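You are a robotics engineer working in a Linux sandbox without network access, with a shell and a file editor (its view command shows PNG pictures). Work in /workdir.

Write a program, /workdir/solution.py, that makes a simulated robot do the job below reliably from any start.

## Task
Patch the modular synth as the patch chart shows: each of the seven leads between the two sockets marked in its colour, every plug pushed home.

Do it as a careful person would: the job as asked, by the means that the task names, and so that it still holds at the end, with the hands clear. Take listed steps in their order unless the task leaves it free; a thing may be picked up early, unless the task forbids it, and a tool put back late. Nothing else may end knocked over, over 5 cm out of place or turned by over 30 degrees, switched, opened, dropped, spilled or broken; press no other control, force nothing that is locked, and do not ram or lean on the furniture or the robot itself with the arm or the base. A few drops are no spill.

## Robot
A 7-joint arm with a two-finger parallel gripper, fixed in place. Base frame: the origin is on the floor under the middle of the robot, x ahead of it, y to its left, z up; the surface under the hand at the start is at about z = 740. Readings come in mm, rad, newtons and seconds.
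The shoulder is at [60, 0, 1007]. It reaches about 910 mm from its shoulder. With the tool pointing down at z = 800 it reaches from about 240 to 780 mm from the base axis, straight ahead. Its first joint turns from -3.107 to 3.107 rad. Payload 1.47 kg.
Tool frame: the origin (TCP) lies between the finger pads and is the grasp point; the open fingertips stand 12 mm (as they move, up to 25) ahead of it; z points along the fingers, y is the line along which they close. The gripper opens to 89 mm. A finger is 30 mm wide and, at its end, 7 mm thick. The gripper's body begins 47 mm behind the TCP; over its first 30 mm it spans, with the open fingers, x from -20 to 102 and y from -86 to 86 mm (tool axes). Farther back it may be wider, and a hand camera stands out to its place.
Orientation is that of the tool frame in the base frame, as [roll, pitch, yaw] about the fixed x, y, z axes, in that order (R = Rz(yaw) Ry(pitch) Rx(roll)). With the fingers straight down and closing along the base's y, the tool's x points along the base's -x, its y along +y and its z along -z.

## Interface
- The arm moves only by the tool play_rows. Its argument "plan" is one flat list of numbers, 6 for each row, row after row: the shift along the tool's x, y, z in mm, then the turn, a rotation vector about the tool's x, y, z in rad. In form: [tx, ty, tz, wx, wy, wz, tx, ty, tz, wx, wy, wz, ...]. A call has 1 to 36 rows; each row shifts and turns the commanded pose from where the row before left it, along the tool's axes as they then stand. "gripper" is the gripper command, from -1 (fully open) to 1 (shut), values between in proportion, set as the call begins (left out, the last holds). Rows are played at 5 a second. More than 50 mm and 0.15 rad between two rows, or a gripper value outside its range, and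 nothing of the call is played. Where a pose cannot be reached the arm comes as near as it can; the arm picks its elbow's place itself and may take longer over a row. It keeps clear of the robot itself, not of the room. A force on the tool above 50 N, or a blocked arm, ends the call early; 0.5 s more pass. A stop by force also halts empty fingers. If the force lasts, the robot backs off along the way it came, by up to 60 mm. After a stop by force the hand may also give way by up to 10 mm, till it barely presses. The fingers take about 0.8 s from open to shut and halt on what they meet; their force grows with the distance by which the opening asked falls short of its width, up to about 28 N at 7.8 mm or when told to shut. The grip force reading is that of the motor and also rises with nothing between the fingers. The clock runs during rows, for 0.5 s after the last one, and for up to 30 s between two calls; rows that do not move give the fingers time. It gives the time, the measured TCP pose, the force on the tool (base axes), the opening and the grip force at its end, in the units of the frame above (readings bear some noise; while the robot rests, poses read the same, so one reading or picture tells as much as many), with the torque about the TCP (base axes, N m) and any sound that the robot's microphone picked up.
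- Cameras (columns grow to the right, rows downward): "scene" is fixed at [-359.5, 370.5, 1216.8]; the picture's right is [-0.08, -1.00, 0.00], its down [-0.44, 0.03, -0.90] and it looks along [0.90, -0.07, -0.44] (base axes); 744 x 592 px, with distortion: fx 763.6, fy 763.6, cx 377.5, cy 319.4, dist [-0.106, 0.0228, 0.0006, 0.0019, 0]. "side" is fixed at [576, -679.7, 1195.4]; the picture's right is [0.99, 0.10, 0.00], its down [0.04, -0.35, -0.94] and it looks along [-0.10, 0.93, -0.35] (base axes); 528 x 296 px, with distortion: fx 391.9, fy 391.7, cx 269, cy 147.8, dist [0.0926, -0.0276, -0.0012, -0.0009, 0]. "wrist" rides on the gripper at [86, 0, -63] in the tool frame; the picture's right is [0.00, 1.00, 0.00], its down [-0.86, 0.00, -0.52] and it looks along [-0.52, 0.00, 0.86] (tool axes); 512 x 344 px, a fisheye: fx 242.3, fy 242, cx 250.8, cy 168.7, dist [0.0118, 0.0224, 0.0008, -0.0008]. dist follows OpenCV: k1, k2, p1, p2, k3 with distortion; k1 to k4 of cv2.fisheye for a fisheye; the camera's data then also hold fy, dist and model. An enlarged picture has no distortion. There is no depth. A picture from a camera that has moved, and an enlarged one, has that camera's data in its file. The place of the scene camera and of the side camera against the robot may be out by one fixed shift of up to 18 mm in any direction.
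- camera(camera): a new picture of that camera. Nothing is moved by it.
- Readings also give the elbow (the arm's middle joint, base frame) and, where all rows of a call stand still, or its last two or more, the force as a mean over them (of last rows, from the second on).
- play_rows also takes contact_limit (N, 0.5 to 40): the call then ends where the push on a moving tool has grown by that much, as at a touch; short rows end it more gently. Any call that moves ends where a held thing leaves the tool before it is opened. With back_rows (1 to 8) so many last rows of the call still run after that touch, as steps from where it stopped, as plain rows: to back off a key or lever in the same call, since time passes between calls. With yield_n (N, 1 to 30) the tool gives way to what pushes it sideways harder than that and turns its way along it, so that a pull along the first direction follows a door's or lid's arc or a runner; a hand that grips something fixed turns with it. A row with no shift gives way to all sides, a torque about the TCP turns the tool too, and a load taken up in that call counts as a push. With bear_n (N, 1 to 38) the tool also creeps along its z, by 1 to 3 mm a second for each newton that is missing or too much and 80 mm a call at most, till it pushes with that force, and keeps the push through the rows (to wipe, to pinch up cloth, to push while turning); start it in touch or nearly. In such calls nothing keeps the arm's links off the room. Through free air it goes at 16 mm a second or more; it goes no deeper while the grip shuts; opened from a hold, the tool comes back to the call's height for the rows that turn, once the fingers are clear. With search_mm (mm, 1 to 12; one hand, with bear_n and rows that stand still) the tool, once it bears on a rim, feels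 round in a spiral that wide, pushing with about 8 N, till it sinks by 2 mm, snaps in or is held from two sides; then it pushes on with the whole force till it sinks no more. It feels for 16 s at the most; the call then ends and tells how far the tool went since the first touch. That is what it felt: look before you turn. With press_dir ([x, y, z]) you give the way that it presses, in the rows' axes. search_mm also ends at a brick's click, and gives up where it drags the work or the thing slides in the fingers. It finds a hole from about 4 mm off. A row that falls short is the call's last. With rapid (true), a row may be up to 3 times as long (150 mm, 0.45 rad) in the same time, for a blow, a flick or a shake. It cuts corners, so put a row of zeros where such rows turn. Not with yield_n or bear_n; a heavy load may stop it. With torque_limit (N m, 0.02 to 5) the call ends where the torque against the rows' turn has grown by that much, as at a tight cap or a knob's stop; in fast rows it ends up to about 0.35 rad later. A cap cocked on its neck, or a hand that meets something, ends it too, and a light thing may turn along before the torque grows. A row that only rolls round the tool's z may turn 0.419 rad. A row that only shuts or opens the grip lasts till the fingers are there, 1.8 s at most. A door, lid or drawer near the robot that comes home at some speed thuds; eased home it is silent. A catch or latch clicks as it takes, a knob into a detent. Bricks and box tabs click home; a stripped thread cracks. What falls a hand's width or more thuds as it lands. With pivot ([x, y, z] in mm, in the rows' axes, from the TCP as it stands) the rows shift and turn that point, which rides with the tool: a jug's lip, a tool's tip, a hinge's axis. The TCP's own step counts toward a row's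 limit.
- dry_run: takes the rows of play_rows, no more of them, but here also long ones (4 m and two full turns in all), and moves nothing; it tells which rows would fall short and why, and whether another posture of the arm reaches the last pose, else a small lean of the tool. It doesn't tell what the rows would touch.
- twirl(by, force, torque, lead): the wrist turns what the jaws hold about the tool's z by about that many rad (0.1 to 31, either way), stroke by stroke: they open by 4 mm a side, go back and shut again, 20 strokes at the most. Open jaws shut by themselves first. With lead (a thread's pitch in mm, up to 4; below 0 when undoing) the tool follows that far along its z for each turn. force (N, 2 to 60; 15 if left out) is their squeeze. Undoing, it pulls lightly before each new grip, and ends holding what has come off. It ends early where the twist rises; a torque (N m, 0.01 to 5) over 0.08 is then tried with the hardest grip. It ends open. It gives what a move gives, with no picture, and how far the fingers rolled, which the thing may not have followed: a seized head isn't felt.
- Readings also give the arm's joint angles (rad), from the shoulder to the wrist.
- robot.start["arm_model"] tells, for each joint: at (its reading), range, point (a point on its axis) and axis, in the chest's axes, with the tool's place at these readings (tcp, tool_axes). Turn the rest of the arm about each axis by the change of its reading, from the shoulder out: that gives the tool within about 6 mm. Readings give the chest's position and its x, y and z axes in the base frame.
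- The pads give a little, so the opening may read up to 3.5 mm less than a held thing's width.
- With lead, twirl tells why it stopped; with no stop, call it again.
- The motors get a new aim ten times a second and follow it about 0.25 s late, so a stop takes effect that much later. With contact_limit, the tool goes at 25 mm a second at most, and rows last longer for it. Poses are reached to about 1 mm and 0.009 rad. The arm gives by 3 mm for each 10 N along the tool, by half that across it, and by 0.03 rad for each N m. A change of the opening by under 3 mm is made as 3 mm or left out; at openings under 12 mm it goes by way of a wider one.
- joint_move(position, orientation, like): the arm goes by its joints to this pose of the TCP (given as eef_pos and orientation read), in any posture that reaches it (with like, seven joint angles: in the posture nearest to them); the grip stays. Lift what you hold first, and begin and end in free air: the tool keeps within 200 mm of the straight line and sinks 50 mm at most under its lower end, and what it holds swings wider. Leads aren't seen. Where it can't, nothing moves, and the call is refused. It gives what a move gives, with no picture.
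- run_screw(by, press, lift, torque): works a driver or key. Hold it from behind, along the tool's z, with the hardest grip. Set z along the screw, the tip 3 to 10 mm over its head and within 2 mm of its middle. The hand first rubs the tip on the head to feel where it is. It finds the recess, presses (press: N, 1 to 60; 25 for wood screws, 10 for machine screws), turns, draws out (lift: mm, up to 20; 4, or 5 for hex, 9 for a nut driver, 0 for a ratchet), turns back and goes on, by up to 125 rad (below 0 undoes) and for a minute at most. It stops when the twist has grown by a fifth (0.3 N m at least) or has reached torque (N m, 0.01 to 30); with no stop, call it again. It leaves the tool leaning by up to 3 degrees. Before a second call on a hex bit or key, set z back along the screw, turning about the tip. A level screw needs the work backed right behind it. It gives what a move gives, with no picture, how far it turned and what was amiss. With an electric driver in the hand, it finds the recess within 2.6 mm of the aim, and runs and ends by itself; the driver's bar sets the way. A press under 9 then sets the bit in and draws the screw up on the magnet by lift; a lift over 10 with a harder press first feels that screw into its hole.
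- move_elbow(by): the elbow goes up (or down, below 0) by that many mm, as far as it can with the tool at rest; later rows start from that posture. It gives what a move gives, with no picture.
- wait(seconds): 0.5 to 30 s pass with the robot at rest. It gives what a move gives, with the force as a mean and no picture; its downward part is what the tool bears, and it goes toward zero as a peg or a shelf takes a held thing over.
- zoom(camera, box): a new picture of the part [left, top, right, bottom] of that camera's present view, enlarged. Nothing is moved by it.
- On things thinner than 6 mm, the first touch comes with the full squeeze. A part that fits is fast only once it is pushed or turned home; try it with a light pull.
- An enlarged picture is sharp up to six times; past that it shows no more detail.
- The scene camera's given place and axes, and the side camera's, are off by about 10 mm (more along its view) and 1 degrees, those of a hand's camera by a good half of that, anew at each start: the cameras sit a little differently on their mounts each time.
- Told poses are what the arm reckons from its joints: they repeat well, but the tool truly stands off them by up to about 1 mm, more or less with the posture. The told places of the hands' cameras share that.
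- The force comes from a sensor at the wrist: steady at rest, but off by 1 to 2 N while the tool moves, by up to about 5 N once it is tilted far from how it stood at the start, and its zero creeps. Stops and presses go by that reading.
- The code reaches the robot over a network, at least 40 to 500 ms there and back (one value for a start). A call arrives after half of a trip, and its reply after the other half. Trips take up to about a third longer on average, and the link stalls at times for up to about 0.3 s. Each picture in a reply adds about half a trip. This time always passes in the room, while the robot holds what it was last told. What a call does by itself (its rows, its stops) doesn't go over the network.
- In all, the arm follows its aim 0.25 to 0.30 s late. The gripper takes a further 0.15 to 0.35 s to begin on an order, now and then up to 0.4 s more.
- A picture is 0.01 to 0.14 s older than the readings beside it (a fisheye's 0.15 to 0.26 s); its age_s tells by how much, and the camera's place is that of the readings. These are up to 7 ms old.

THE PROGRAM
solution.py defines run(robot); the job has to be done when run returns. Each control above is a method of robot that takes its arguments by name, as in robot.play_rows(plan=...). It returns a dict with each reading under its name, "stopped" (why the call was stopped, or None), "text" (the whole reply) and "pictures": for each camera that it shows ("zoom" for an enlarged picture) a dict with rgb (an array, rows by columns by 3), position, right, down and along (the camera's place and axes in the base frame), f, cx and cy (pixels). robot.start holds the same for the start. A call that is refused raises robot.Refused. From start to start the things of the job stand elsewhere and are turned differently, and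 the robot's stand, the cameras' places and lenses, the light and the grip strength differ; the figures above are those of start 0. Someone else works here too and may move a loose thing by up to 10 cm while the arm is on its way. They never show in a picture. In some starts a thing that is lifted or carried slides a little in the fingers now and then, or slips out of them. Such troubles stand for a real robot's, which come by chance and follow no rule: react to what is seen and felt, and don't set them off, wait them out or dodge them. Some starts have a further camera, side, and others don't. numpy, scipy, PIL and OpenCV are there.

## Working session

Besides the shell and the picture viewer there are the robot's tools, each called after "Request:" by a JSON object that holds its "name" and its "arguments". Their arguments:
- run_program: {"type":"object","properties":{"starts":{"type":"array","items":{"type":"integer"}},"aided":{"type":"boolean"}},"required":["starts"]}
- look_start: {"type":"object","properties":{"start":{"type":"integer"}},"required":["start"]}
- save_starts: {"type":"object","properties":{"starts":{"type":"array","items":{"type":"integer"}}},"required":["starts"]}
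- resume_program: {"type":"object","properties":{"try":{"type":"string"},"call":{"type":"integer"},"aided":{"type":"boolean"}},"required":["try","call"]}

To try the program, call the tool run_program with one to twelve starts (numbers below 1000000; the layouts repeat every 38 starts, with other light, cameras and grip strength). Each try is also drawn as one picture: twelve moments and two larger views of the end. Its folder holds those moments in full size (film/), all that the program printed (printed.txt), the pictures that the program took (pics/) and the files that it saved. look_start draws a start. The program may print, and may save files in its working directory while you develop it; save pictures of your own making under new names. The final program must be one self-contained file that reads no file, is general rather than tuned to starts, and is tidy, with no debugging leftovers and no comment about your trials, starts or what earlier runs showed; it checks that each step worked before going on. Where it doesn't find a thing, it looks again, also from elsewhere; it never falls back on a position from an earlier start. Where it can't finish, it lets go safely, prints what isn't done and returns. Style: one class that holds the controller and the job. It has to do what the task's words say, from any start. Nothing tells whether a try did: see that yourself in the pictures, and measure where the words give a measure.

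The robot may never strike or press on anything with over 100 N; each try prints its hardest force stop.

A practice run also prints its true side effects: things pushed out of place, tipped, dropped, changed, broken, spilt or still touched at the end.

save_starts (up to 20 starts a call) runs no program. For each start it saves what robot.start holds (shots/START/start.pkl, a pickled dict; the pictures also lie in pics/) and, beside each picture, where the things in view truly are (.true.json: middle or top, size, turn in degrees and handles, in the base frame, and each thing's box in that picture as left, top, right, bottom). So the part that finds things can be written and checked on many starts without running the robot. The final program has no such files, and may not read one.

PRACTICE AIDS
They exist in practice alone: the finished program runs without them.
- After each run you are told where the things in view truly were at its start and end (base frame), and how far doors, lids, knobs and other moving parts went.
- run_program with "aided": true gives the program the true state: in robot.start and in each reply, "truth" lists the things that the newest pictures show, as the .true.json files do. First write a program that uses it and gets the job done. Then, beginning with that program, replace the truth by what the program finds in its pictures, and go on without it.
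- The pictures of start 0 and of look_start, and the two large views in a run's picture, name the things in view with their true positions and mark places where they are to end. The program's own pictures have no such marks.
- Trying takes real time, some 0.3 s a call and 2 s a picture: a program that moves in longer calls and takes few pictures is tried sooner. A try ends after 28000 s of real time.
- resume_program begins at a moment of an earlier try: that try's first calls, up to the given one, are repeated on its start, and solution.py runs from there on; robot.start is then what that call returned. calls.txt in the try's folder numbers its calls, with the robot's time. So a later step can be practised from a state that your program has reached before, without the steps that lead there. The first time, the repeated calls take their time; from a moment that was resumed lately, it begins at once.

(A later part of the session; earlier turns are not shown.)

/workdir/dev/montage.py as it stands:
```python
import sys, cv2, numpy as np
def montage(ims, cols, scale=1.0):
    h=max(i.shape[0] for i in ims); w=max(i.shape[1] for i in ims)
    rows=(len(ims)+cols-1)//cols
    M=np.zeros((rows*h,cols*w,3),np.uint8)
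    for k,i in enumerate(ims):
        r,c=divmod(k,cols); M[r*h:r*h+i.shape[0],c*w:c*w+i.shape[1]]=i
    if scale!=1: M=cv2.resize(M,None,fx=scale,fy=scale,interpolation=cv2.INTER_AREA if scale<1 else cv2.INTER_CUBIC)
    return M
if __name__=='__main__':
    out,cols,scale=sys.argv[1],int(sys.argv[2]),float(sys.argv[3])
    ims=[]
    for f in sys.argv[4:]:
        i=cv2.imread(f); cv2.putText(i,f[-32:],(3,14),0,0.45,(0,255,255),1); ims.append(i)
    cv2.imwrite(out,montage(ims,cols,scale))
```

Request:
{"name": "run_program", "arguments": {"starts": [23,38,39,41,42,44,46,47,48,50,52,59]}}

```text
start 23: the program ran to its end; ended at 1422 s after 832 calls; force stops 0; side effects: none; picture: runs/045_start23/film.png
truly, at the start (base frame, mm): red patch lead middle [507.0, 260.0, 742.0]; red patch plug middle [462.0, 171.0, 745.0], turned 169.0 degrees; red patch plug middle [505.0, 161.0, 745.0], turned 168.0 degrees; yellow patch lead middle [338.0, -254.0, 745.0]; yellow patch plug middle [305.0, -158.0, 745.0], turned 179.0 degrees; yellow patch plug middle [349.0, -159.0, 745.0], turned -177.0 degrees; purple patch lead middle [594.0, -443.0, 742.0]; purple patch plug middle [533.0, -364.0, 745.0], turned -153.0 degrees; purple patch plug middle [573.0, -346.0, 745.0], turned -152.0 degrees; blue patch lead middle [369.0, 134.0, 742.0]; blue patch plug middle [369.0, 64.0, 745.0], turned -32.0 degrees; blue patch plug middle [409.0, 47.0, 745.0], turned 154.0 degrees; green patch lead middle [649.0, 250.0, 742.0]; green patch plug middle [629.0, 152.0, 745.0], turned -176.0 degrees; green patch plug middle [673.0, 153.0, 745.0], turned -176.0 degrees; orange patch lead middle [422.0, -314.0, 742.0]
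truly, at the end (base frame, mm): red patch lead middle [563.0, 38.0, 882.0]; red patch plug middle [525.0, 43.0, 803.0], turned 132.0 degrees; red patch plug middle [523.0, 8.0, 803.0], turned -162.0 degrees; yellow patch lead middle [531.0, -1.0, 888.0]; yellow patch plug middle [520.0, -62.0, 803.0], turned -23.0 degrees; yellow patch plug middle [486.0, 45.0, 803.0], turned -31.0 degrees; purple patch lead middle [552.0, -9.0, 880.0]; purple patch plug middle [519.0, -96.0, 803.0], turned 30.0 degrees; purple patch plug middle [526.0, 78.0, 803.0], turned -52.0 degrees; blue patch lead middle [441.0, -19.0, 853.0]; blue patch plug middle [484.0, 10.0, 803.0], turned -103.0 degrees; blue patch plug middle [480.0, -95.0, 803.0], turned -142.0 degrees; green patch lead middle [527.0, -112.0, 889.0]; green patch plug middle [481.0, -60.0, 803.0], turned 142.0 degrees; green patch plug middle [516.0, -166.0, 803.0], turned -144.0 degrees; orange patch lead middle [513.0, -141.0, 888.0]
red lead: the fingers did not close on the red plug's barrel
red [1, 1] 282; purple [1, 1] 457; yellow [1, 1] 630; green [1, 1] 822; blue [1, 1] 1054; orange [1, 1] 1230; white [1, 1] 1405; All seven leads are patched.

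start 38: the program ran to its end; ended at 1172 s after 809 calls; force stops 0; side effects: none; picture: runs/045_start38/film.png
truly, at the start (base frame, mm): red patch lead middle [283.0, 505.0, 742.0]; red patch plug middle [331.0, 419.0, 745.0], turned -135.0 degrees; red patch plug middle [364.0, 448.0, 745.0], turned -135.0 degrees; yellow patch lead middle [489.0, -21.0, 742.0]; yellow patch plug middle [442.0, 67.0, 745.0], turned -162.0 degrees; yellow patch plug middle [485.0, 79.0, 745.0], turned -162.0 degrees; purple patch lead middle [802.0, -9.0, 742.0]; purple patch plug middle [735.0, 65.0, 745.0], turned -148.0 degrees; purple patch plug middle [773.0, 86.0, 745.0], turned -147.0 degrees; blue patch lead middle [153.0, 332.0, 742.0]; blue patch plug middle [233.0, 273.0, 745.0], turned -111.0 degrees; blue patch plug middle [250.0, 314.0, 745.0], turned -111.0 degrees; green patch lead middle [442.0, 588.0, 742.0]; green patch plug middle [495.0, 503.0, 745.0], turned -132.0 degrees; green patch plug middle [526.0, 534.0, 745.0], turned -132.0 degrees; orange patch lead middle [719.0, -47.0, 742.0]
truly, at the end (base frame, mm): red patch lead middle [451.0, 334.0, 892.0]; red patch plug middle [421.0, 322.0, 803.0], turned -155.0 degrees; red patch plug middle [448.0, 299.0, 803.0], turned -121.0 degrees; yellow patch lead middle [475.0, 294.0, 882.0]; yellow patch plug middle [501.0, 252.0, 803.0], turned 51.0 degrees; yellow patch plug middle [396.0, 292.0, 803.0], turned 11.0 degrees; purple patch lead middle [474.0, 299.0, 886.0]; purple patch plug middle [527.0, 230.0, 803.0], turned 54.0 degrees; purple patch plug middle [395.0, 344.0, 803.0], turned 18.0 degrees; blue patch lead middle [476.0, 255.0, 892.0]; blue patch plug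 middle [422.0, 269.0, 803.0], turned -152.0 degrees; blue patch plug middle [501.0, 200.0, 803.0], turned -111.0 degrees; green patch lead middle [541.0, 217.0, 893.0]; green patch plug middle [475.0, 223.0, 803.0], turned -167.0 degrees; green patch plug middle [580.0, 184.0, 803.0], turned -90.0 degrees; orange patch lead middle [552.0, 198.0, 889.0]
red [1, 1] 204; purple [1, 1] 395; yellow [1, 1] 555; green [1, 1] 708; blue [1, 1] 857; orange [1, 1] 1001; white [1, 1] 1161; All seven leads are patched.

start 39: the program ran to its end; ended at 1244 s after 865 calls; force stops 0; side effects: none; picture: runs/045_start39/film.png
truly, at the start (base frame, mm): red patch lead middle [328.0, 577.0, 744.0]; red patch plug middle [381.0, 492.0, 745.0], turned -138.0 degrees; red patch plug middle [408.0, 523.0, 745.0], turned -50.0 degrees; yellow patch lead middle [671.0, -27.0, 742.0]; yellow patch plug middle [603.0, 46.0, 745.0], turned -148.0 degrees; yellow patch plug middle [641.0, 68.0, 745.0], turned -147.0 degrees; purple patch lead middle [867.0, 93.0, 742.0]; purple patch plug middle [790.0, 156.0, 745.0], turned -140.0 degrees; purple patch plug middle [825.0, 183.0, 745.0], turned -139.0 degrees; blue patch lead middle [307.0, 375.0, 742.0]; blue patch plug middle [372.0, 300.0, 745.0], turned -124.0 degrees; blue patch plug middle [398.0, 335.0, 745.0], turned -124.0 degrees; green patch lead middle [374.0, 606.0, 744.0]; green patch plug middle [451.0, 551.0, 745.0], turned -109.0 degrees; green patch plug middle [476.0, 585.0, 745.0], turned -131.0 degrees; orange patch lead middle [794.0, 31.0, 742.0]
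truly, at the end (base frame, mm): red patch lead middle [540.0, 442.0, 889.0]; red patch plug middle [508.0, 428.0, 803.0], turned -158.0 degrees; red patch plug middle [532.0, 403.0, 803.0], turned -137.0 degrees; yellow patch lead middle [558.0, 400.0, 881.0]; yellow patch plug middle [581.0, 353.0, 803.0], turned 57.0 degrees; yellow patch plug middle [480.0, 400.0, 803.0], turned 15.0 degrees; purple patch lead middle [562.0, 406.0, 884.0]; purple patch plug middle [606.0, 328.0, 803.0], turned 75.0 degrees; purple patch plug middle [483.0, 453.0, 803.0], turned 3.0 degrees; blue patch lead middle [558.0, 358.0, 891.0]; blue patch plug middle [505.0, 375.0, 803.0], turned -176.0 degrees; blue patch plug middle [578.0, 301.0, 803.0], turned -107.0 degrees; green patch lead middle [624.0, 332.0, 884.0]; green patch plug middle [554.0, 326.0, 803.0], turned -134.0 degrees; green patch plug middle [655.0, 278.0, 803.0], turned -93.0 degrees; orange patch lead middle [638.0, 298.0, 882.0]
red [1, 1] 202; purple [1, 1] 395; yellow [1, 1] 552; green lead: the plug slipped out of the fingers
green [1, 1] 758; blue [1, 1] 906; orange [1, 1] 1061; white [1, 1] 1232; All seven leads are patched.

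start 41: the program ran to its end; ended at 1148 s after 804 calls; force stops 0; side effects: none; picture: runs/045_start41/film.png
truly, at the start (base frame, mm): red patch lead middle [507.0, 228.0, 742.0]; red patch plug middle [491.0, 130.0, 745.0], turned -173.0 degrees; red patch plug middle [535.0, 133.0, 745.0], turned -174.0 degrees; yellow patch lead middle [338.0, -301.0, 742.0]; yellow patch plug middle [343.0, -201.0, 745.0], turned 167.0 degrees; yellow patch plug middle [386.0, -213.0, 745.0], turned 167.0 degrees; purple patch lead middle [526.0, -519.0, 742.0]; purple patch plug middle [523.0, -419.0, 745.0], turned 172.0 degrees; purple patch plug middle [566.0, -428.0, 745.0], turned 173.0 degrees; blue patch lead middle [298.0, 48.0, 745.0]; blue patch plug middle [315.0, -50.0, 745.0], turned -152.0 degrees; blue patch plug middle [355.0, -30.0, 745.0], turned 120.0 degrees; green patch lead middle [603.0, 218.0, 742.0]; green patch plug middle [566.0, 126.0, 745.0], turned 174.0 degrees; green patch plug middle [610.0, 119.0, 745.0], turned 174.0 degrees; orange patch lead middle [443.0, -506.0, 742.0]
truly, at the end (base frame, mm): red patch lead middle [540.0, -37.0, 892.0]; red patch plug middle [511.0, -25.0, 803.0], turned 158.0 degrees; red patch plug middle [512.0, -60.0, 803.0], turned -159.0 degrees; yellow patch lead middle [528.0, -82.0, 881.0]; yellow patch plug middle [514.0, -130.0, 803.0], turned 17.0 degrees; yellow patch plug middle [472.0, -27.0, 803.0], turned -37.0 degrees; purple patch lead middle [530.0, -82.0, 886.0]; purple patch plug middle [515.0, -165.0, 803.0], turned 5.0 degrees; purple patch plug middle [510.0, 10.0, 803.0], turned -31.0 degrees; blue patch lead middle [505.0, -104.0, 885.0]; blue patch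 plug middle [473.0, -61.0, 803.0], turned -138.0 degrees; blue patch plug middle [476.0, -166.0, 803.0], turned -155.0 degrees; green patch lead middle [527.0, -181.0, 887.0]; green patch plug middle [475.0, -131.0, 803.0], turned 146.0 degrees; green patch plug middle [517.0, -235.0, 803.0], turned -139.0 degrees; orange patch lead middle [521.0, -205.0, 877.0]
red [1, 1] 200; purple [1, 1] 356; yellow [1, 1] 516; green [1, 1] 669; blue [1, 1] 830; orange [1, 1] 971; white lead: there is no room at the white plug
white [1, 1] 1136; All seven leads are patched.

start 42: the program ran to its end; ended at 1265 s after 794 calls; force stops 0; side effects: none; picture: runs/045_start42/film.png
truly, at the start (base frame, mm): red patch lead middle [287.0, 536.0, 744.0]; red patch plug middle [320.0, 442.0, 746.0], turned -146.0 degrees; red patch plug middle [358.0, 466.0, 745.0], turned 32.0 degrees; yellow patch lead middle [549.0, -33.0, 742.0]; yellow patch plug middle [493.0, 49.0, 745.0], turned -156.0 degrees; yellow patch plug middle [534.0, 65.0, 745.0], turned -155.0 degrees; purple patch lead middle [813.0, 36.0, 742.0]; purple patch plug middle [721.0, 76.0, 745.0], turned -124.0 degrees; purple patch plug middle [747.0, 111.0, 745.0], turned -123.0 degrees; blue patch lead middle [298.0, 239.0, 742.0]; blue patch plug middle [368.0, 169.0, 745.0], turned -119.0 degrees; blue patch plug middle [392.0, 206.0, 745.0], turned -120.0 degrees; green patch lead middle [415.0, 639.0, 742.0]; green patch plug middle [403.0, 540.0, 745.0], turned -171.0 degrees; green patch plug middle [447.0, 545.0, 745.0], turned -171.0 degrees; orange patch lead middle [731.0, -46.0, 742.0]
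truly, at the end (base frame, mm): red patch lead middle [479.0, 336.0, 889.0]; red patch plug middle [447.0, 320.0, 803.0], turned -178.0 degrees; red patch plug middle [472.0, 296.0, 803.0], turned -133.0 degrees; yellow patch lead middle [499.0, 295.0, 880.0]; yellow patch plug middle [523.0, 248.0, 803.0], turned 49.0 degrees; yellow patch plug middle [420.0, 292.0, 803.0], turned 17.0 degrees; purple patch lead middle [502.0, 301.0, 883.0]; purple patch plug middle [548.0, 224.0, 803.0], turned 68.0 degrees; purple patch plug middle [421.0, 344.0, 803.0], turned 6.0 degrees; blue patch lead middle [503.0, 255.0, 889.0]; blue patch plug middle [445.0, 268.0, 803.0], turned -168.0 degrees; blue patch plug middle [522.0, 196.0, 803.0], turned -113.0 degrees; green patch lead middle [564.0, 215.0, 891.0]; green patch plug middle [496.0, 220.0, 803.0], turned -170.0 degrees; green patch plug middle [599.0, 176.0, 803.0], turned -105.0 degrees; orange patch lead middle [587.0, 201.0, 870.0]
red [1, 1] 224; purple [1, 1] 410; yellow [1, 1] 580; green [1, 1] 747; blue [1, 1] 914; orange [1, 1] 1083; white [1, 1] 1252; All seven leads are patched.

start 44: the program ran to its end; ended at 1168 s after 825 calls; force stops 0; side effects: none; picture: runs/045_start44/film.png
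truly, at the start (base frame, mm): red patch lead middle [249.0, 567.0, 742.0]; red patch plug middle [310.0, 489.0, 745.0], turned -127.0 degrees; red patch plug middle [338.0, 523.0, 745.0], turned -127.0 degrees; yellow patch lead middle [603.0, -13.0, 742.0]; yellow patch plug middle [519.0, 40.0, 745.0], turned -133.0 degrees; yellow patch plug middle [550.0, 71.0, 745.0], turned -132.0 degrees; purple patch lead middle [851.0, 142.0, 742.0]; purple patch plug middle [752.0, 150.0, 745.0], turned -105.0 degrees; purple patch plug middle [765.0, 193.0, 745.0], turned -104.0 degrees; blue patch lead middle [263.0, 274.0, 742.0]; blue patch plug middle [324.0, 196.0, 745.0], turned -127.0 degrees; blue patch plug middle [352.0, 230.0, 745.0], turned -127.0 degrees; green patch lead middle [341.0, 654.0, 742.0]; green patch plug middle [413.0, 584.0, 745.0], turned -118.0 degrees; green patch plug middle [436.0, 622.0, 745.0], turned -118.0 degrees; orange patch lead middle [698.0, 23.0, 742.0]
truly, at the end (base frame, mm): red patch lead middle [473.0, 420.0, 891.0]; red patch plug middle [446.0, 404.0, 803.0], turned -155.0 degrees; red patch plug middle [472.0, 381.0, 803.0], turned -132.0 degrees; yellow patch lead middle [500.0, 382.0, 879.0]; yellow patch plug middle [525.0, 334.0, 803.0], turned 62.0 degrees; yellow patch plug middle [420.0, 374.0, 803.0], turned 19.0 degrees; purple patch lead middle [485.0, 372.0, 888.0]; purple patch plug middle [420.0, 427.0, 803.0], turned 175.0 degrees; purple patch plug middle [551.0, 311.0, 803.0], turned 127.0 degrees; blue patch lead middle [506.0, 356.0, 871.0]; blue patch plug middle [446.0, 351.0, 803.0], turned -173.0 degrees; blue patch plug middle [525.0, 282.0, 803.0], turned -101.0 degrees; green patch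 lead middle [572.0, 313.0, 884.0]; green patch plug middle [499.0, 305.0, 803.0], turned -158.0 degrees; green patch plug middle [604.0, 265.0, 803.0], turned -108.0 degrees; orange patch lead middle [583.0, 286.0, 879.0]
red [1, 1] 208; purple [1, 1] 399; yellow [1, 1] 542; green [1, 1] 705; blue [1, 1] 853; orange [1, 1] 1001; white [1, 1] 1156; All seven leads are patched.

start 46: the program ran to its end; ended at 1201 s after 831 calls; force stops 0; side effects: none; picture: runs/045_start46/film.png
truly, at the start (base frame, mm): red patch lead middle [515.0, 183.0, 742.0]; red patch plug middle [482.0, 90.0, 745.0], turned 175.0 degrees; red patch plug middle [525.0, 85.0, 745.0], turned 175.0 degrees; yellow patch lead middle [317.0, -362.0, 742.0]; yellow patch plug middle [270.0, -274.0, 745.0], turned -162.0 degrees; yellow patch plug middle [313.0, -262.0, 745.0], turned -161.0 degrees; purple patch lead middle [511.0, -578.0, 743.0]; purple patch plug middle [521.0, -479.0, 745.0], turned -109.0 degrees; purple patch plug middle [563.0, -492.0, 745.0], turned -180.0 degrees; blue patch lead middle [374.0, 20.0, 742.0]; blue patch plug middle [319.0, -62.0, 745.0], turned 161.0 degrees; blue patch plug middle [360.0, -78.0, 745.0], turned 160.0 degrees; green patch lead middle [592.0, 182.0, 742.0]; green patch plug middle [593.0, 83.0, 745.0], turned -163.0 degrees; green patch plug middle [636.0, 93.0, 745.0], turned -163.0 degrees; orange patch lead middle [530.0, -508.0, 743.0]
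truly, at the end (base frame, mm): red patch lead middle [526.0, -75.0, 888.0]; red patch plug middle [491.0, -58.0, 803.0], turned 148.0 degrees; red patch plug middle [492.0, -93.0, 803.0], turned -163.0 degrees; yellow patch lead middle [510.0, -115.0, 878.0]; yellow patch plug middle [492.0, -163.0, 803.0], turned 4.0 degrees; yellow patch plug middle [452.0, -59.0, 803.0], turned -38.0 degrees; purple patch lead middle [517.0, -113.0, 882.0]; purple patch plug middle [492.0, -198.0, 803.0], turned 6.0 degrees; purple patch plug middle [491.0, -24.0, 803.0], turned -69.0 degrees; blue patch lead middle [434.0, -137.0, 890.0]; blue patch plug middle [453.0, -94.0, 803.0], turned -151.0 degrees; blue patch plug middle [454.0, -199.0, 803.0], turned -159.0 degrees; green patch lead middle [485.0, -220.0, 896.0]; green patch plug middle [453.0, -164.0, 803.0], turned 135.0 degrees; green patch plug middle [493.0, -268.0, 803.0], turned -154.0 degrees; orange patch lead middle [494.0, -250.0, 875.0]
red [1, 1] 198; purple [1, 1] 347; yellow [1, 1] 504; green [1, 1] 666; blue [1, 1] 820; orange [1, 1] 1012; white lead: there is no room at the white plug
white [1, 1] 1189; All seven leads are patched.

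start 47: the program ran to its end; ended at 1375 s after 847 calls; force stops 0; side effects: none; picture: runs/045_start47/film.png
truly, at the start (base frame, mm): red patch lead middle [464.0, 294.0, 744.0]; red patch plug middle [462.0, 195.0, 745.0], turned -44.0 degrees; red patch plug middle [505.0, 202.0, 745.0], turned 13.0 degrees; yellow patch lead middle [421.0, -251.0, 742.0]; yellow patch plug middle [347.0, -184.0, 745.0], turned -143.0 degrees; yellow patch plug middle [384.0, -158.0, 745.0], turned -135.0 degrees; purple patch lead middle [713.0, -409.0, 742.0]; purple patch plug middle [648.0, -332.0, 745.0], turned -150.0 degrees; purple patch plug middle [687.0, -312.0, 745.0], turned -149.0 degrees; blue patch lead middle [337.0, 193.0, 742.0]; blue patch plug middle [293.0, 104.0, 745.0], turned 168.0 degrees; blue patch plug middle [335.0, 94.0, 745.0], turned 167.0 degrees; green patch lead middle [580.0, 282.0, 742.0]; green patch plug middle [558.0, 184.0, 745.0], turned -176.0 degrees; green patch plug middle [602.0, 184.0, 745.0], turned -176.0 degrees; orange patch lead middle [461.0, -475.0, 742.0]
truly, at the end (base frame, mm): red patch lead middle [567.0, 25.0, 878.0]; red patch plug middle [525.0, 35.0, 803.0], turned 117.0 degrees; red patch plug middle [521.0, 0.0, 803.0], turned -167.0 degrees; yellow patch lead middle [507.0, -50.0, 845.0]; yellow patch plug middle [486.0, 39.0, 803.0], turned -22.0 degrees; yellow patch plug middle [513.0, -70.0, 803.0], turned 15.0 degrees; purple patch lead middle [543.0, -18.0, 884.0]; purple patch plug middle [509.0, -104.0, 803.0], turned 22.0 degrees; purple patch plug middle [529.0, 69.0, 803.0], turned -17.0 degrees; blue patch lead middle [486.0, -57.0, 825.0]; blue patch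 plug middle [482.0, 4.0, 803.0], turned 108.0 degrees; blue patch plug middle [470.0, -100.0, 803.0], turned -128.0 degrees; green patch lead middle [519.0, -124.0, 887.0]; green patch plug middle [474.0, -65.0, 803.0], turned 145.0 degrees; green patch plug middle [501.0, -174.0, 803.0], turned -150.0 degrees; orange patch lead middle [507.0, -144.0, 880.0]
red [1, 1] 217; purple [1, 1] 386; yellow [1, 1] 657; green [1, 1] 830; blue [1, 1] 1008; orange [1, 1] 1177; white [1, 1] 1359; All seven leads are patched.

start 48: the program ran to its end; ended at 1103 s after 798 calls; force stops 0; side effects: none; picture: runs/045_start48/film.png
truly, at the start (base frame, mm): red patch lead middle [210.0, 701.0, 744.0]; red patch plug middle [220.0, 606.0, 745.0], turned -160.0 degrees; red patch plug middle [246.0, 609.0, 745.0], turned -168.0 degrees; yellow patch lead middle [505.0, 98.0, 742.0]; yellow patch plug middle [440.0, 174.0, 745.0], turned -150.0 degrees; yellow patch plug middle [479.0, 194.0, 745.0], turned -149.0 degrees; purple patch lead middle [732.0, 222.0, 742.0]; purple patch plug middle [640.0, 261.0, 745.0], turned -123.0 degrees; purple patch plug middle [666.0, 297.0, 745.0], turned -123.0 degrees; blue patch lead middle [114.0, 393.0, 742.0]; blue patch plug middle [195.0, 336.0, 745.0], turned -109.0 degrees; blue patch plug middle [212.0, 376.0, 745.0], turned -111.0 degrees; green patch lead middle [259.0, 730.0, 744.0]; green patch plug middle [323.0, 653.0, 745.0], turned -127.0 degrees; green patch plug middle [348.0, 688.0, 745.0], turned -140.0 degrees; orange patch lead middle [643.0, 104.0, 742.0]
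truly, at the end (base frame, mm): red patch lead middle [410.0, 533.0, 884.0]; red patch plug middle [379.0, 510.0, 803.0], turned -173.0 degrees; red patch plug middle [404.0, 485.0, 803.0], turned -113.0 degrees; yellow patch lead middle [424.0, 488.0, 884.0]; yellow patch plug middle [453.0, 436.0, 803.0], turned 48.0 degrees; yellow patch plug middle [351.0, 482.0, 803.0], turned 20.0 degrees; purple patch lead middle [432.0, 490.0, 884.0]; purple patch plug middle [478.0, 411.0, 803.0], turned 77.0 degrees; purple patch plug middle [354.0, 535.0, 803.0], turned 5.0 degrees; blue patch lead middle [430.0, 441.0, 891.0]; blue patch plug middle [376.0, 458.0, 803.0], turned -177.0 degrees; blue patch plug middle [451.0, 384.0, 803.0], turned -106.0 degrees; green patch lead middle [492.0, 401.0, 893.0]; green patch plug middle [426.0, 408.0, 803.0], turned -162.0 degrees; green patch plug middle [528.0, 362.0, 803.0], turned -92.0 degrees; orange patch lead middle [513.0, 385.0, 875.0]
red [1, 1] 199; purple [1, 1] 348; yellow [1, 1] 498; green [1, 1] 645; blue [1, 1] 794; orange [1, 1] 950; white [1, 1] 1092; All seven leads are patched.

start 50: the program ran to its end; ended at 1200 s after 859 calls; force stops 0; side effects: none; picture: runs/045_start50/film.png
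truly, at the start (base frame, mm): red patch lead middle [404.0, 240.0, 742.0]; red patch plug middle [413.0, 141.0, 745.0], turned -159.0 degrees; red patch plug middle [455.0, 154.0, 745.0], turned -160.0 degrees; yellow patch lead middle [244.0, -307.0, 742.0]; yellow patch plug middle [266.0, -209.0, 745.0], turned 157.0 degrees; yellow patch plug middle [306.0, -228.0, 745.0], turned 158.0 degrees; purple patch lead middle [503.0, -485.0, 742.0]; purple patch plug middle [475.0, -390.0, 745.0], turned -174.0 degrees; purple patch plug middle [518.0, -386.0, 745.0], turned -173.0 degrees; blue patch lead middle [231.0, 91.0, 742.0]; blue patch plug middle [243.0, -8.0, 745.0], turned -158.0 degrees; blue patch plug middle [285.0, 7.0, 745.0], turned -158.0 degrees; green patch lead middle [512.0, 201.0, 742.0]; green patch plug middle [490.0, 103.0, 745.0], turned -177.0 degrees; green patch plug middle [534.0, 103.0, 745.0], turned -177.0 degrees; orange patch lead middle [407.0, -493.0, 742.0]
truly, at the end (base frame, mm): red patch lead middle [469.0, -54.0, 889.0]; red patch plug middle [437.0, -28.0, 803.0], turned 152.0 degrees; red patch plug middle [435.0, -64.0, 803.0], turned -172.0 degrees; yellow patch lead middle [436.0, -63.0, 833.0]; yellow patch plug middle [431.0, -134.0, 803.0], turned 103.0 degrees; yellow patch plug middle [398.0, -27.0, 803.0], turned 48.0 degrees; purple patch lead middle [458.0, -81.0, 883.0]; purple patch plug middle [429.0, -168.0, 803.0], turned 38.0 degrees; purple patch plug middle [439.0, 6.0, 803.0], turned -29.0 degrees; blue patch lead middle [415.0, -110.0, 893.0]; blue patch plug middle [396.0, -61.0, 803.0], turned 148.0 degrees; blue patch plug middle [390.0, -166.0, 803.0], turned -142.0 degrees; green patch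 lead middle [439.0, -177.0, 888.0]; green patch plug middle [392.0, -131.0, 803.0], turned 180.0 degrees; green patch plug middle [425.0, -238.0, 803.0], turned -161.0 degrees; orange patch lead middle [398.0, -197.0, 833.0]
red [1, 1] 245; purple [1, 1] 395; yellow [1, 1] 566; green [1, 1] 726; blue [1, 1] 888; orange [1, 1] 1035; white [1, 1] 1181; All seven leads are patched.

start 52: the program ran to its end; ended at 1312 s after 891 calls; force stops 0; side effects: none; picture: runs/045_start52/film.png
truly, at the start (base frame, mm): red patch lead middle [471.0, 167.0, 744.0]; red patch plug middle [429.0, 74.0, 745.0], turned 162.0 degrees; red patch plug middle [472.0, 72.0, 745.0], turned 165.0 degrees; yellow patch lead middle [236.0, -392.0, 742.0]; yellow patch plug middle [212.0, -295.0, 745.0], turned -176.0 degrees; yellow patch plug middle [256.0, -294.0, 745.0], turned -176.0 degrees; purple patch lead middle [562.0, -542.0, 742.0]; purple patch plug middle [500.0, -464.0, 745.0], turned -152.0 degrees; purple patch plug middle [540.0, -445.0, 745.0], turned -151.0 degrees; blue patch lead middle [255.0, -27.0, 742.0]; blue patch plug middle [224.0, -122.0, 745.0], turned 178.0 degrees; blue patch plug middle [268.0, -126.0, 745.0], turned 177.0 degrees; green patch lead middle [521.0, 163.0, 744.0]; green patch plug middle [516.0, 70.0, 745.0], turned -77.0 degrees; green patch plug middle [547.0, 63.0, 745.0], turned 80.0 degrees; orange patch lead middle [386.0, -579.0, 742.0]
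truly, at the end (base frame, mm): red patch lead middle [494.0, -84.0, 888.0]; red patch plug middle [460.0, -61.0, 803.0], turned 143.0 degrees; red patch plug middle [456.0, -96.0, 803.0], turned -177.0 degrees; yellow patch lead middle [466.0, -90.0, 857.0]; yellow patch plug middle [447.0, -165.0, 803.0], turned 98.0 degrees; yellow patch plug middle [422.0, -57.0, 803.0], turned 31.0 degrees; purple patch lead middle [480.0, -117.0, 882.0]; purple patch plug middle [443.0, -200.0, 803.0], turned 23.0 degrees; purple patch plug middle [465.0, -27.0, 803.0], turned -62.0 degrees; blue patch lead middle [442.0, -144.0, 888.0]; blue patch plug middle [417.0, -91.0, 803.0], turned 155.0 degrees; blue patch plug middle [404.0, -195.0, 803.0], turned -152.0 degrees; green patch lead middle [460.0, -210.0, 882.0]; green patch plug middle [409.0, -161.0, 803.0], turned 143.0 degrees; green patch plug middle [435.0, -270.0, 803.0], turned -166.0 degrees; orange patch lead middle [446.0, -238.0, 867.0]
red [1, 1] 216; purple lead: the plug slipped out of the fingers
purple [1, 1] 450; yellow [1, 1] 620; green [1, 1] 780; blue [1, 1] 943; orange [1, 1] 1092; white lead: there is no clear way
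white [1, 1] 1290; All seven leads are patched.

start 59: the program ran to its end; ended at 1291 s after 844 calls; force stops 0; side effects: none; picture: runs/045_start59/film.png
truly, at the start (base frame, mm): red patch lead middle [504.0, 318.0, 742.0]; red patch plug middle [482.0, 221.0, 745.0], turned -177.0 degrees; red patch plug middle [526.0, 221.0, 745.0], turned -178.0 degrees; yellow patch lead middle [307.0, -242.0, 742.0]; yellow patch plug middle [301.0, -142.0, 745.0], turned 173.0 degrees; yellow patch plug middle [344.0, -149.0, 745.0], turned 174.0 degrees; purple patch lead middle [546.0, -405.0, 742.0]; purple patch plug middle [536.0, -306.0, 745.0], turned 176.0 degrees; purple patch plug middle [580.0, -311.0, 745.0], turned 176.0 degrees; blue patch lead middle [441.0, 135.0, 743.0]; blue patch plug middle [377.0, 59.0, 745.0], turned 154.0 degrees; blue patch plug middle [417.0, 39.0, 745.0], turned -177.0 degrees; green patch lead middle [594.0, 302.0, 742.0]; green patch plug middle [556.0, 209.0, 745.0], turned 173.0 degrees; green patch plug middle [599.0, 202.0, 745.0], turned 173.0 degrees; orange patch lead middle [452.0, -392.0, 742.0]
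truly, at the end (base frame, mm): red patch lead middle [556.0, 82.0, 889.0]; red patch plug middle [524.0, 89.0, 803.0], turned 174.0 degrees; red patch plug middle [523.0, 54.0, 803.0], turned -157.0 degrees; yellow patch lead middle [540.0, 40.0, 883.0]; yellow patch plug middle [522.0, -16.0, 803.0], turned -14.0 degrees; yellow patch plug middle [485.0, 90.0, 803.0], turned -27.0 degrees; purple patch lead middle [546.0, 37.0, 884.0]; purple patch plug middle [522.0, -51.0, 803.0], turned 30.0 degrees; purple patch plug middle [524.0, 124.0, 803.0], turned -53.0 degrees; blue patch lead middle [502.0, 15.0, 869.0]; blue patch plug middle [483.0, -50.0, 803.0], turned 129.0 degrees; blue patch plug middle [484.0, 55.0, 803.0], turned 160.0 degrees; green patch lead middle [535.0, -69.0, 885.0]; green patch plug middle [483.0, -15.0, 803.0], turned 152.0 degrees; green patch plug middle [521.0, -121.0, 803.0], turned -152.0 degrees; orange patch lead middle [523.0, -90.0, 881.0]
red [1, 1] 206; purple [1, 1] 365; yellow [1, 1] 521; green [1, 1] 682; blue [1, 1] 946; orange [1, 1] 1118; white [1, 1] 1277; All seven leads are patched.
```

```bash
cd /workdir; ls runs/045_start39 | grep -v "^[dn]_\|^ck_" | tr '\n' ' '; ls runs/045_start39/film | tr '\n' ' '; for s in 39 52; do grep -B9 -m1 "slipped" runs/045_start$s/log.txt | cut -c1-170; echo; done; for s in 41 46; do grep -B7 -m1 "no room at" runs/045_start$s/log.txt | grep -v "^   \[" | cut -c1-170; done;  grep -B8 -m1 "no clear way" runs/045_start52/log.txt | cut -c1-170; python3 dev/montage.py /tmp/m107.png 4 0.8 $(for r in runs/045_*; do ls $r/pics/*zoom.png | sort -V | tail -2 | head -1; done)
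```

```text
calls.txt ck film film.png log.txt pics printed.txt solution.py 00_0s.png 01_45s.png 02_92s.png 03_129s.png 04_204s.png 05_290s.png 06_447s.png 07_613s.png 08_756s.png 09_884s.png 10_1090s.png 11_1244s.png    [404 t=592.9] joint_move 0  p=[478.3, 176.8, 1111.6] F=[0.2, -0.1, 0.5] w=8.4 q=[0.4, 0.2, 0.0, 1.4, 0.0, 1.9, -0.2]   
   [405 t=594.1] joint_move 0  p=[501.8, 143.0, 1111.1] F=[0.2, -0.1, -0.1] w=8.4 q=[0.4, 0.2, -0.1, 1.3, 0.0, 1.9, 0.0]   
   [406 t=596.7] wait 0 {'seconds': 2} p=[501.7, 143.1, 1111.3] F=[0.4, 0.1, 0.2] w=8.4 q=[0.4, 0.2, -0.1, 1.3, 0.0, 1.9, 0.0]   
   [407 t=597.8] joint_move 0  p=[501.9, 144.0, 1084.8] F=[0.3, -0.3, 0.2] w=8.4 q=[0.4, 0.2, -0.1, 1.4, 0.0, 1.8, 0.0]   
   [408 t=599.4] wait 0 {'seconds': 1} p=[501.8, 144.0, 1084.6] F=[0.4, 0.0, 0.3] w=8.4 q=[0.4, 0.2, -0.1, 1.4, 0.0, 1.8, 0.0]   
   [409 t=601.3] joint_move 0  p=[521.7, 207.5, 1051.3] F=[0.3, -0.2, 0.2] w=8.4 q=[0.4, 0.3, -0.0, 1.3, 0.0, 1.7, 0.1]   
   [410 t=602.6] joint_move 0  p=[536.9, 253.1, 981.1] F=[0.4, 0.0, 0.4] w=8.4 q=[0.5, 0.5, 0.0, 1.3, 0.1, 1.6, 0.2]   
   [411 t=604.8] joint_move 0  p=[443.5, 297.2, 903.6] F=[0.3, -0.3, 0.4] w=8.4 q=[0.6, 0.3, 0.1, 1.8, 0.1, 1.3, 0.3]   
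   [412 t=607.2] joint_move 0  p=[454.5, 299.8, 891.3] F=[-0.7, -0.4, 0.2] w=0.0 q=[0.6, -0.0, -0.0, 2.4, 0.4, 0.3, 0.2] thud the held thing left the tool; the commanded 
! bring Failed: the plug slipped out of the fingers

< find_socket [463.77 -26.97 793.07]
> check_held [1.00,0.70,0.08]
   [233] zoom {'camera': 'wrist', 'box': [214, 192, 295, 249]}
< fit_rims [Plug([464.01 -26.4  818.08],[-0.   -0.01 -1.  ]),1.98]
< check_held True held Plug([-12.92   0.13  31.07],[-0.92  0.03  0.38])
   [234 t=351.8] play_rows 3  p=[444.2, -12.3, 833.5] F=[-0.1, 0.1, -1.1] w=10.7 q=[0.6, 0.6, -0.0, 2.7, 1.2, -1.3, 0.3]   
   [235 t=353.0] play_rows 3  p=[445.2, -11.2, 833.5] F=[-0.2, -0.1, -1.0] w=10.7 q=[0.6, 0.6, 0.0, 2.7, 1.2, -1.2, 0.3]   
   [236 t=354.3] play_rows 3  p=[443.9, -11.8, 833.5] F=[0.0, 0.0, -0.8] w=10.7 q=[0.6, 0.6, -0.0, 2.8, 1.2, -1.3, 0.3]   
   [237 t=356.8] play_rows 8 {'contact_limit': 3.0} p=[444.7, -10.7, 827.5] F=[-0.5, 0.7, -0.4] w=0.0 q=[0.6, 0.7, -0.0, 2.7, 1.2, -1.3, 0.3]  stopped in row 8: the force
! set_in Failed: the plug slipped out of the fingers

< draw_near [Plug([ 375.3  -201.01  746.49],[-0.89  0.23 -0.39]),Grip(75,-1,28,0)]
> grasp white Plug([ 375.3  -201.01  746.49],[-0.89  0.23 -0.39]) Grip(75,-1,28,0)
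> seen_anew white Plug([ 375.3  -201.01  746.49],[-0.89  0.23 -0.39]) 1.00
< fit_plug [Plug([ 376.43 -201.06  749.29],[-0.92  0.24 -0.3 ]),0.79]
< seen_anew Plug([ 376.43 -201.06  749.29],[-0.92  0.24 -0.3 ])
! grasp Failed: there is no room at the white plug
< draw_near [Plug([ 345.29 -223.85  746.11],[-0.88  0.32 -0.36]),Grip(75,-1,28,0)]
> grasp white Plug([ 345.29 -223.85  746.11],[-0.88  0.32 -0.36]) Grip(75,-1,28,0)
> seen_anew white Plug([ 345.29 -223.85  746.11],[-0.88  0.32 -0.36]) 1.00
< fit_plug [Plug([ 345.67 -224.8   748.58],[-0.9   0.33 -0.29]),0.79]
< seen_anew Plug([ 345.67 -224.8   748.58],[-0.9   0.33 -0.29])
! grasp Failed: there is no room at the white plug
> check_held [2.00,1.00,0.12]
   [745] zoom {'camera': 'wrist', 'box': [213, 193, 296, 251]}
< fit_rims [Plug([328.87 -69.57 799.06],[-0.15 -0.99  0.  ]),0.84]
< check_held True held Plug([-14.13  -0.12  29.28],[-0.96  0.01  0.29])
> entry Plug([-14.13  -0.12  29.28],[-0.96  0.01  0.29]) [0,9] 0.45
< entry [0.38,0.40,[-0.9  0.  -0.   2.2 -0.3  1.  -1.1]..[-1.8  0.4  0.4  2.2  1.   1.4 -2.5]]
> lay_out [ 228.99 -224.53  740.07] [ 387.35 -334.49  793.07] M
> hoist
! hoist Failed: there is no clear way
```

View /tmp/m107.png

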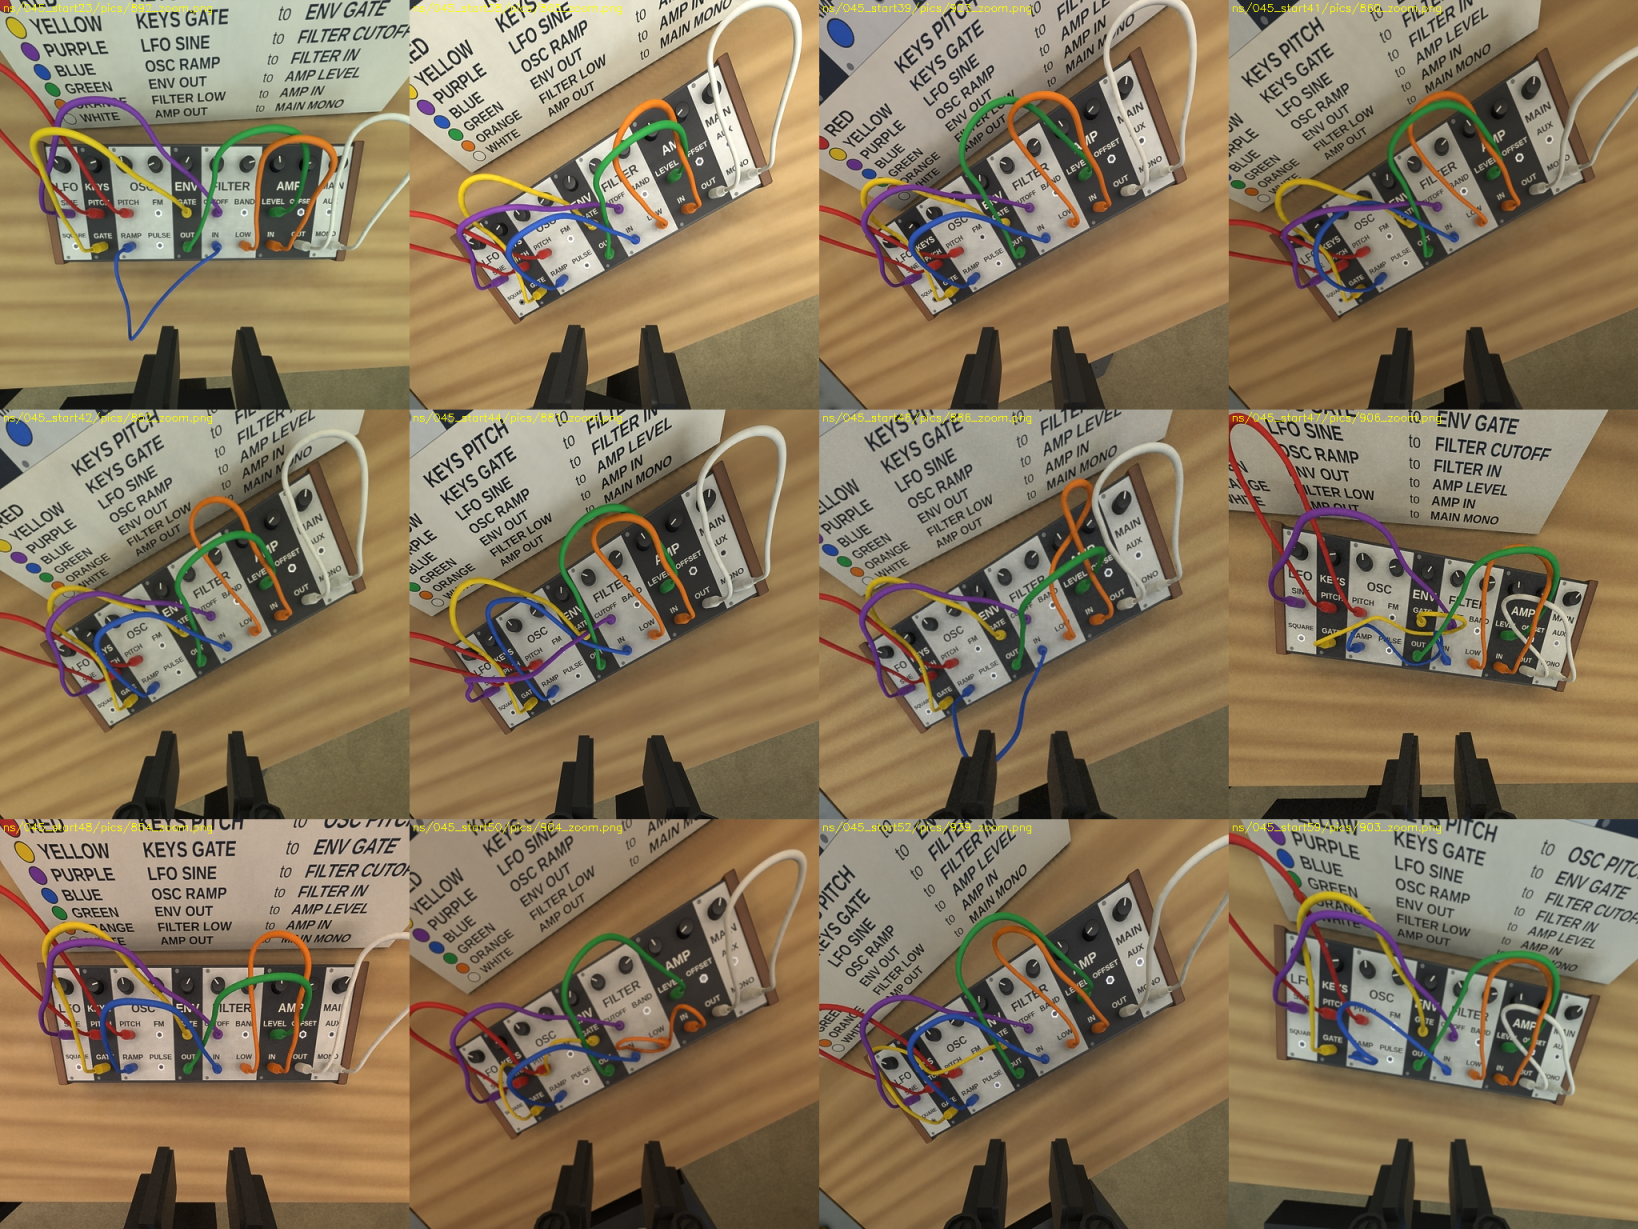

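```bash
cd /workdir; cat src/30_plugs.py | sed -n '1,274p' | grep -n "whole\|^def \|^class \|#" ; sed -n '/^def fit_plug/,/^def /p' src/30_plugs.py; python3 - <<'E'
import ast,re,glob
src=''.join(open(f).read() for f in sorted(glob.glob('/workdir/src/*.py')))
t=ast.parse(src); names=set()
for n in ast.walk(t):
    if isinstance(n,(ast.FunctionDef,ast.ClassDef)): names.add(n.name)
for n in t.body:
    if isinstance(n,ast.Assign):
        for x in ast.walk(n.targets[0]):
            if isinstance(x,ast.Name): names.add(x.id)
    if isinstance(n,(ast.Import,ast.ImportFrom)):
        for a in n.names: names.add(a.asname or a.name)
print('unused',[n for n in names if len(re.findall(r'\b'+n+r'\b',src))<2])
for n in ast.walk(t):
    if isinstance(n,ast.FunctionDef):
        used={x.id for x in ast.walk(n) if isinstance(x,ast.Name) and isinstance(x.ctx,ast.Load)}
        st={x.id for x in ast.walk(n) if isinstance(x,ast.Name) and isinstance(x.ctx,ast.Store)}|{a.arg for a in n.args.args}
        u=st-used-{'_','self','cls'}
        if u: print(n.name,u)
print('long',[(i+1,len(l)) for i,l in enumerate(src.split('\n')) if len(l)>120])
print('nodoc',[n.name for n in ast.walk(t) if isinstance(n,(ast.FunctionDef,ast.ClassDef)) and not ast.get_docstring(n) and n.end_lineno-n.lineno>5])
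E
```

```text
3:# ---------------------------------------------------------------- seeing plugs
6:class Plug:
44:def tint(rgb):
51:def likenesses(view, grey):
67:def plug_scores(view, colour, places, ways):
81:def thick_spots(view, colour, count):
91:def way_of(bearing, pitch):
95:def guess_plugs(views, colour, heights, pitches, count=10):
123:def outline(plug, eye, whole=True):
128:    along = np.r_[np.linspace(2, 22, 9), 24.5, 25.0, 29, 32, 34.5] if whole else np.linspace(1.5, 4.5, 3)
146:def edge_offsets(view, colour, plug, reach, whole):
148:    points, outside = outline(plug, view.frame.p, whole)
164:def fit_plug(views, colour, plug, prior=None, reaches=(3.0, 1.5, 0.9), whole=True):
184:            at = view.project(outline(plug, view.frame.p, whole)[0])
192:            offsets, seen = edge_offsets(view, colour, plug, reach, whole)
193:            at, outside = (view.project(points) for points in outline(plug, view.frame.p, whole))
203:def fit_rims(view, plug, spreads):
243:def resting(known):
248:def near_to(known, eye, depth_spread, angle_spread):
254:def cord_points(views, colour):
def fit_plug(views, colour, plug, prior=None, reaches=(3.0, 1.5, 0.9), whole=True):
    """The plug whose outline fits the views, and the share of its outline that is seen to fit.

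    `prior` gives further errors of a plug, in spreads, from what else is known of it.
    """
    guess = plug
    tilt = axes(plug.a, np.cross(plug.a, views[0].frame.p - plug.p))

    def plug_of(x):
        a = unit(tilt @ [0.1 * x[3], 0.1 * x[4], 1.0])
        return Plug(guess.middle + 3 * x[:3] + a * BARREL_LENGTH / 2, a)

    def in_views(x):
        plug = plug_of(x)
        shifts = np.vstack([np.zeros(3), 0.7 * x[5:].reshape(-1, 3)])
        return [Plug(plug.p + shift, plug.a) for shift in shifts]

    def misfits(x, edges):
        parts = []
        for view, plug, (pixels, normals, seen) in zip(views, in_views(x), edges):
            at = view.project(outline(plug, view.frame.p, whole)[0])
            parts.append((((at - pixels) * normals).sum(1))[seen])
        return np.concatenate(parts)

    x = np.zeros(2 + 3 * len(views))
    for reach in reaches:
        edges = []
        for view, plug in zip(views, in_views(x)):
            offsets, seen = edge_offsets(view, colour, plug, reach, whole)
            at, outside = (view.project(points) for points in outline(plug, view.frame.p, whole))
            scale = np.linalg.norm(outside - at, axis=1, keepdims=True) + 1e-9
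            spread = np.hypot(0.35, scale * 0.06 * reach)
            edges.append((at + offsets[:, None] * (outside - at), (outside - at) / scale / spread, seen))
        x = optimize.least_squares(
            lambda x: np.r_[softened(misfits(x, edges)), x * np.where(np.arange(len(x)) < 5, 0.4, 1.0),
                            prior(plug_of(x)) if prior else []], x, max_nfev=12).x
    return plug_of(x), (np.abs(misfits(x, edges)) < 2.5).sum() / sum(len(edge[2]) for edge in edges)


def fit_rims(view, plug, spreads):
unused []
long [(51, 122), (69, 121), (278, 121), (355, 121), (829, 124), (1233, 123), (1303, 121), (1572, 121), (1831, 124)]
nodoc ['Patcher', 'of', 'misfits', 'note', '__init__', 'note', 'prepare', 'work']
```

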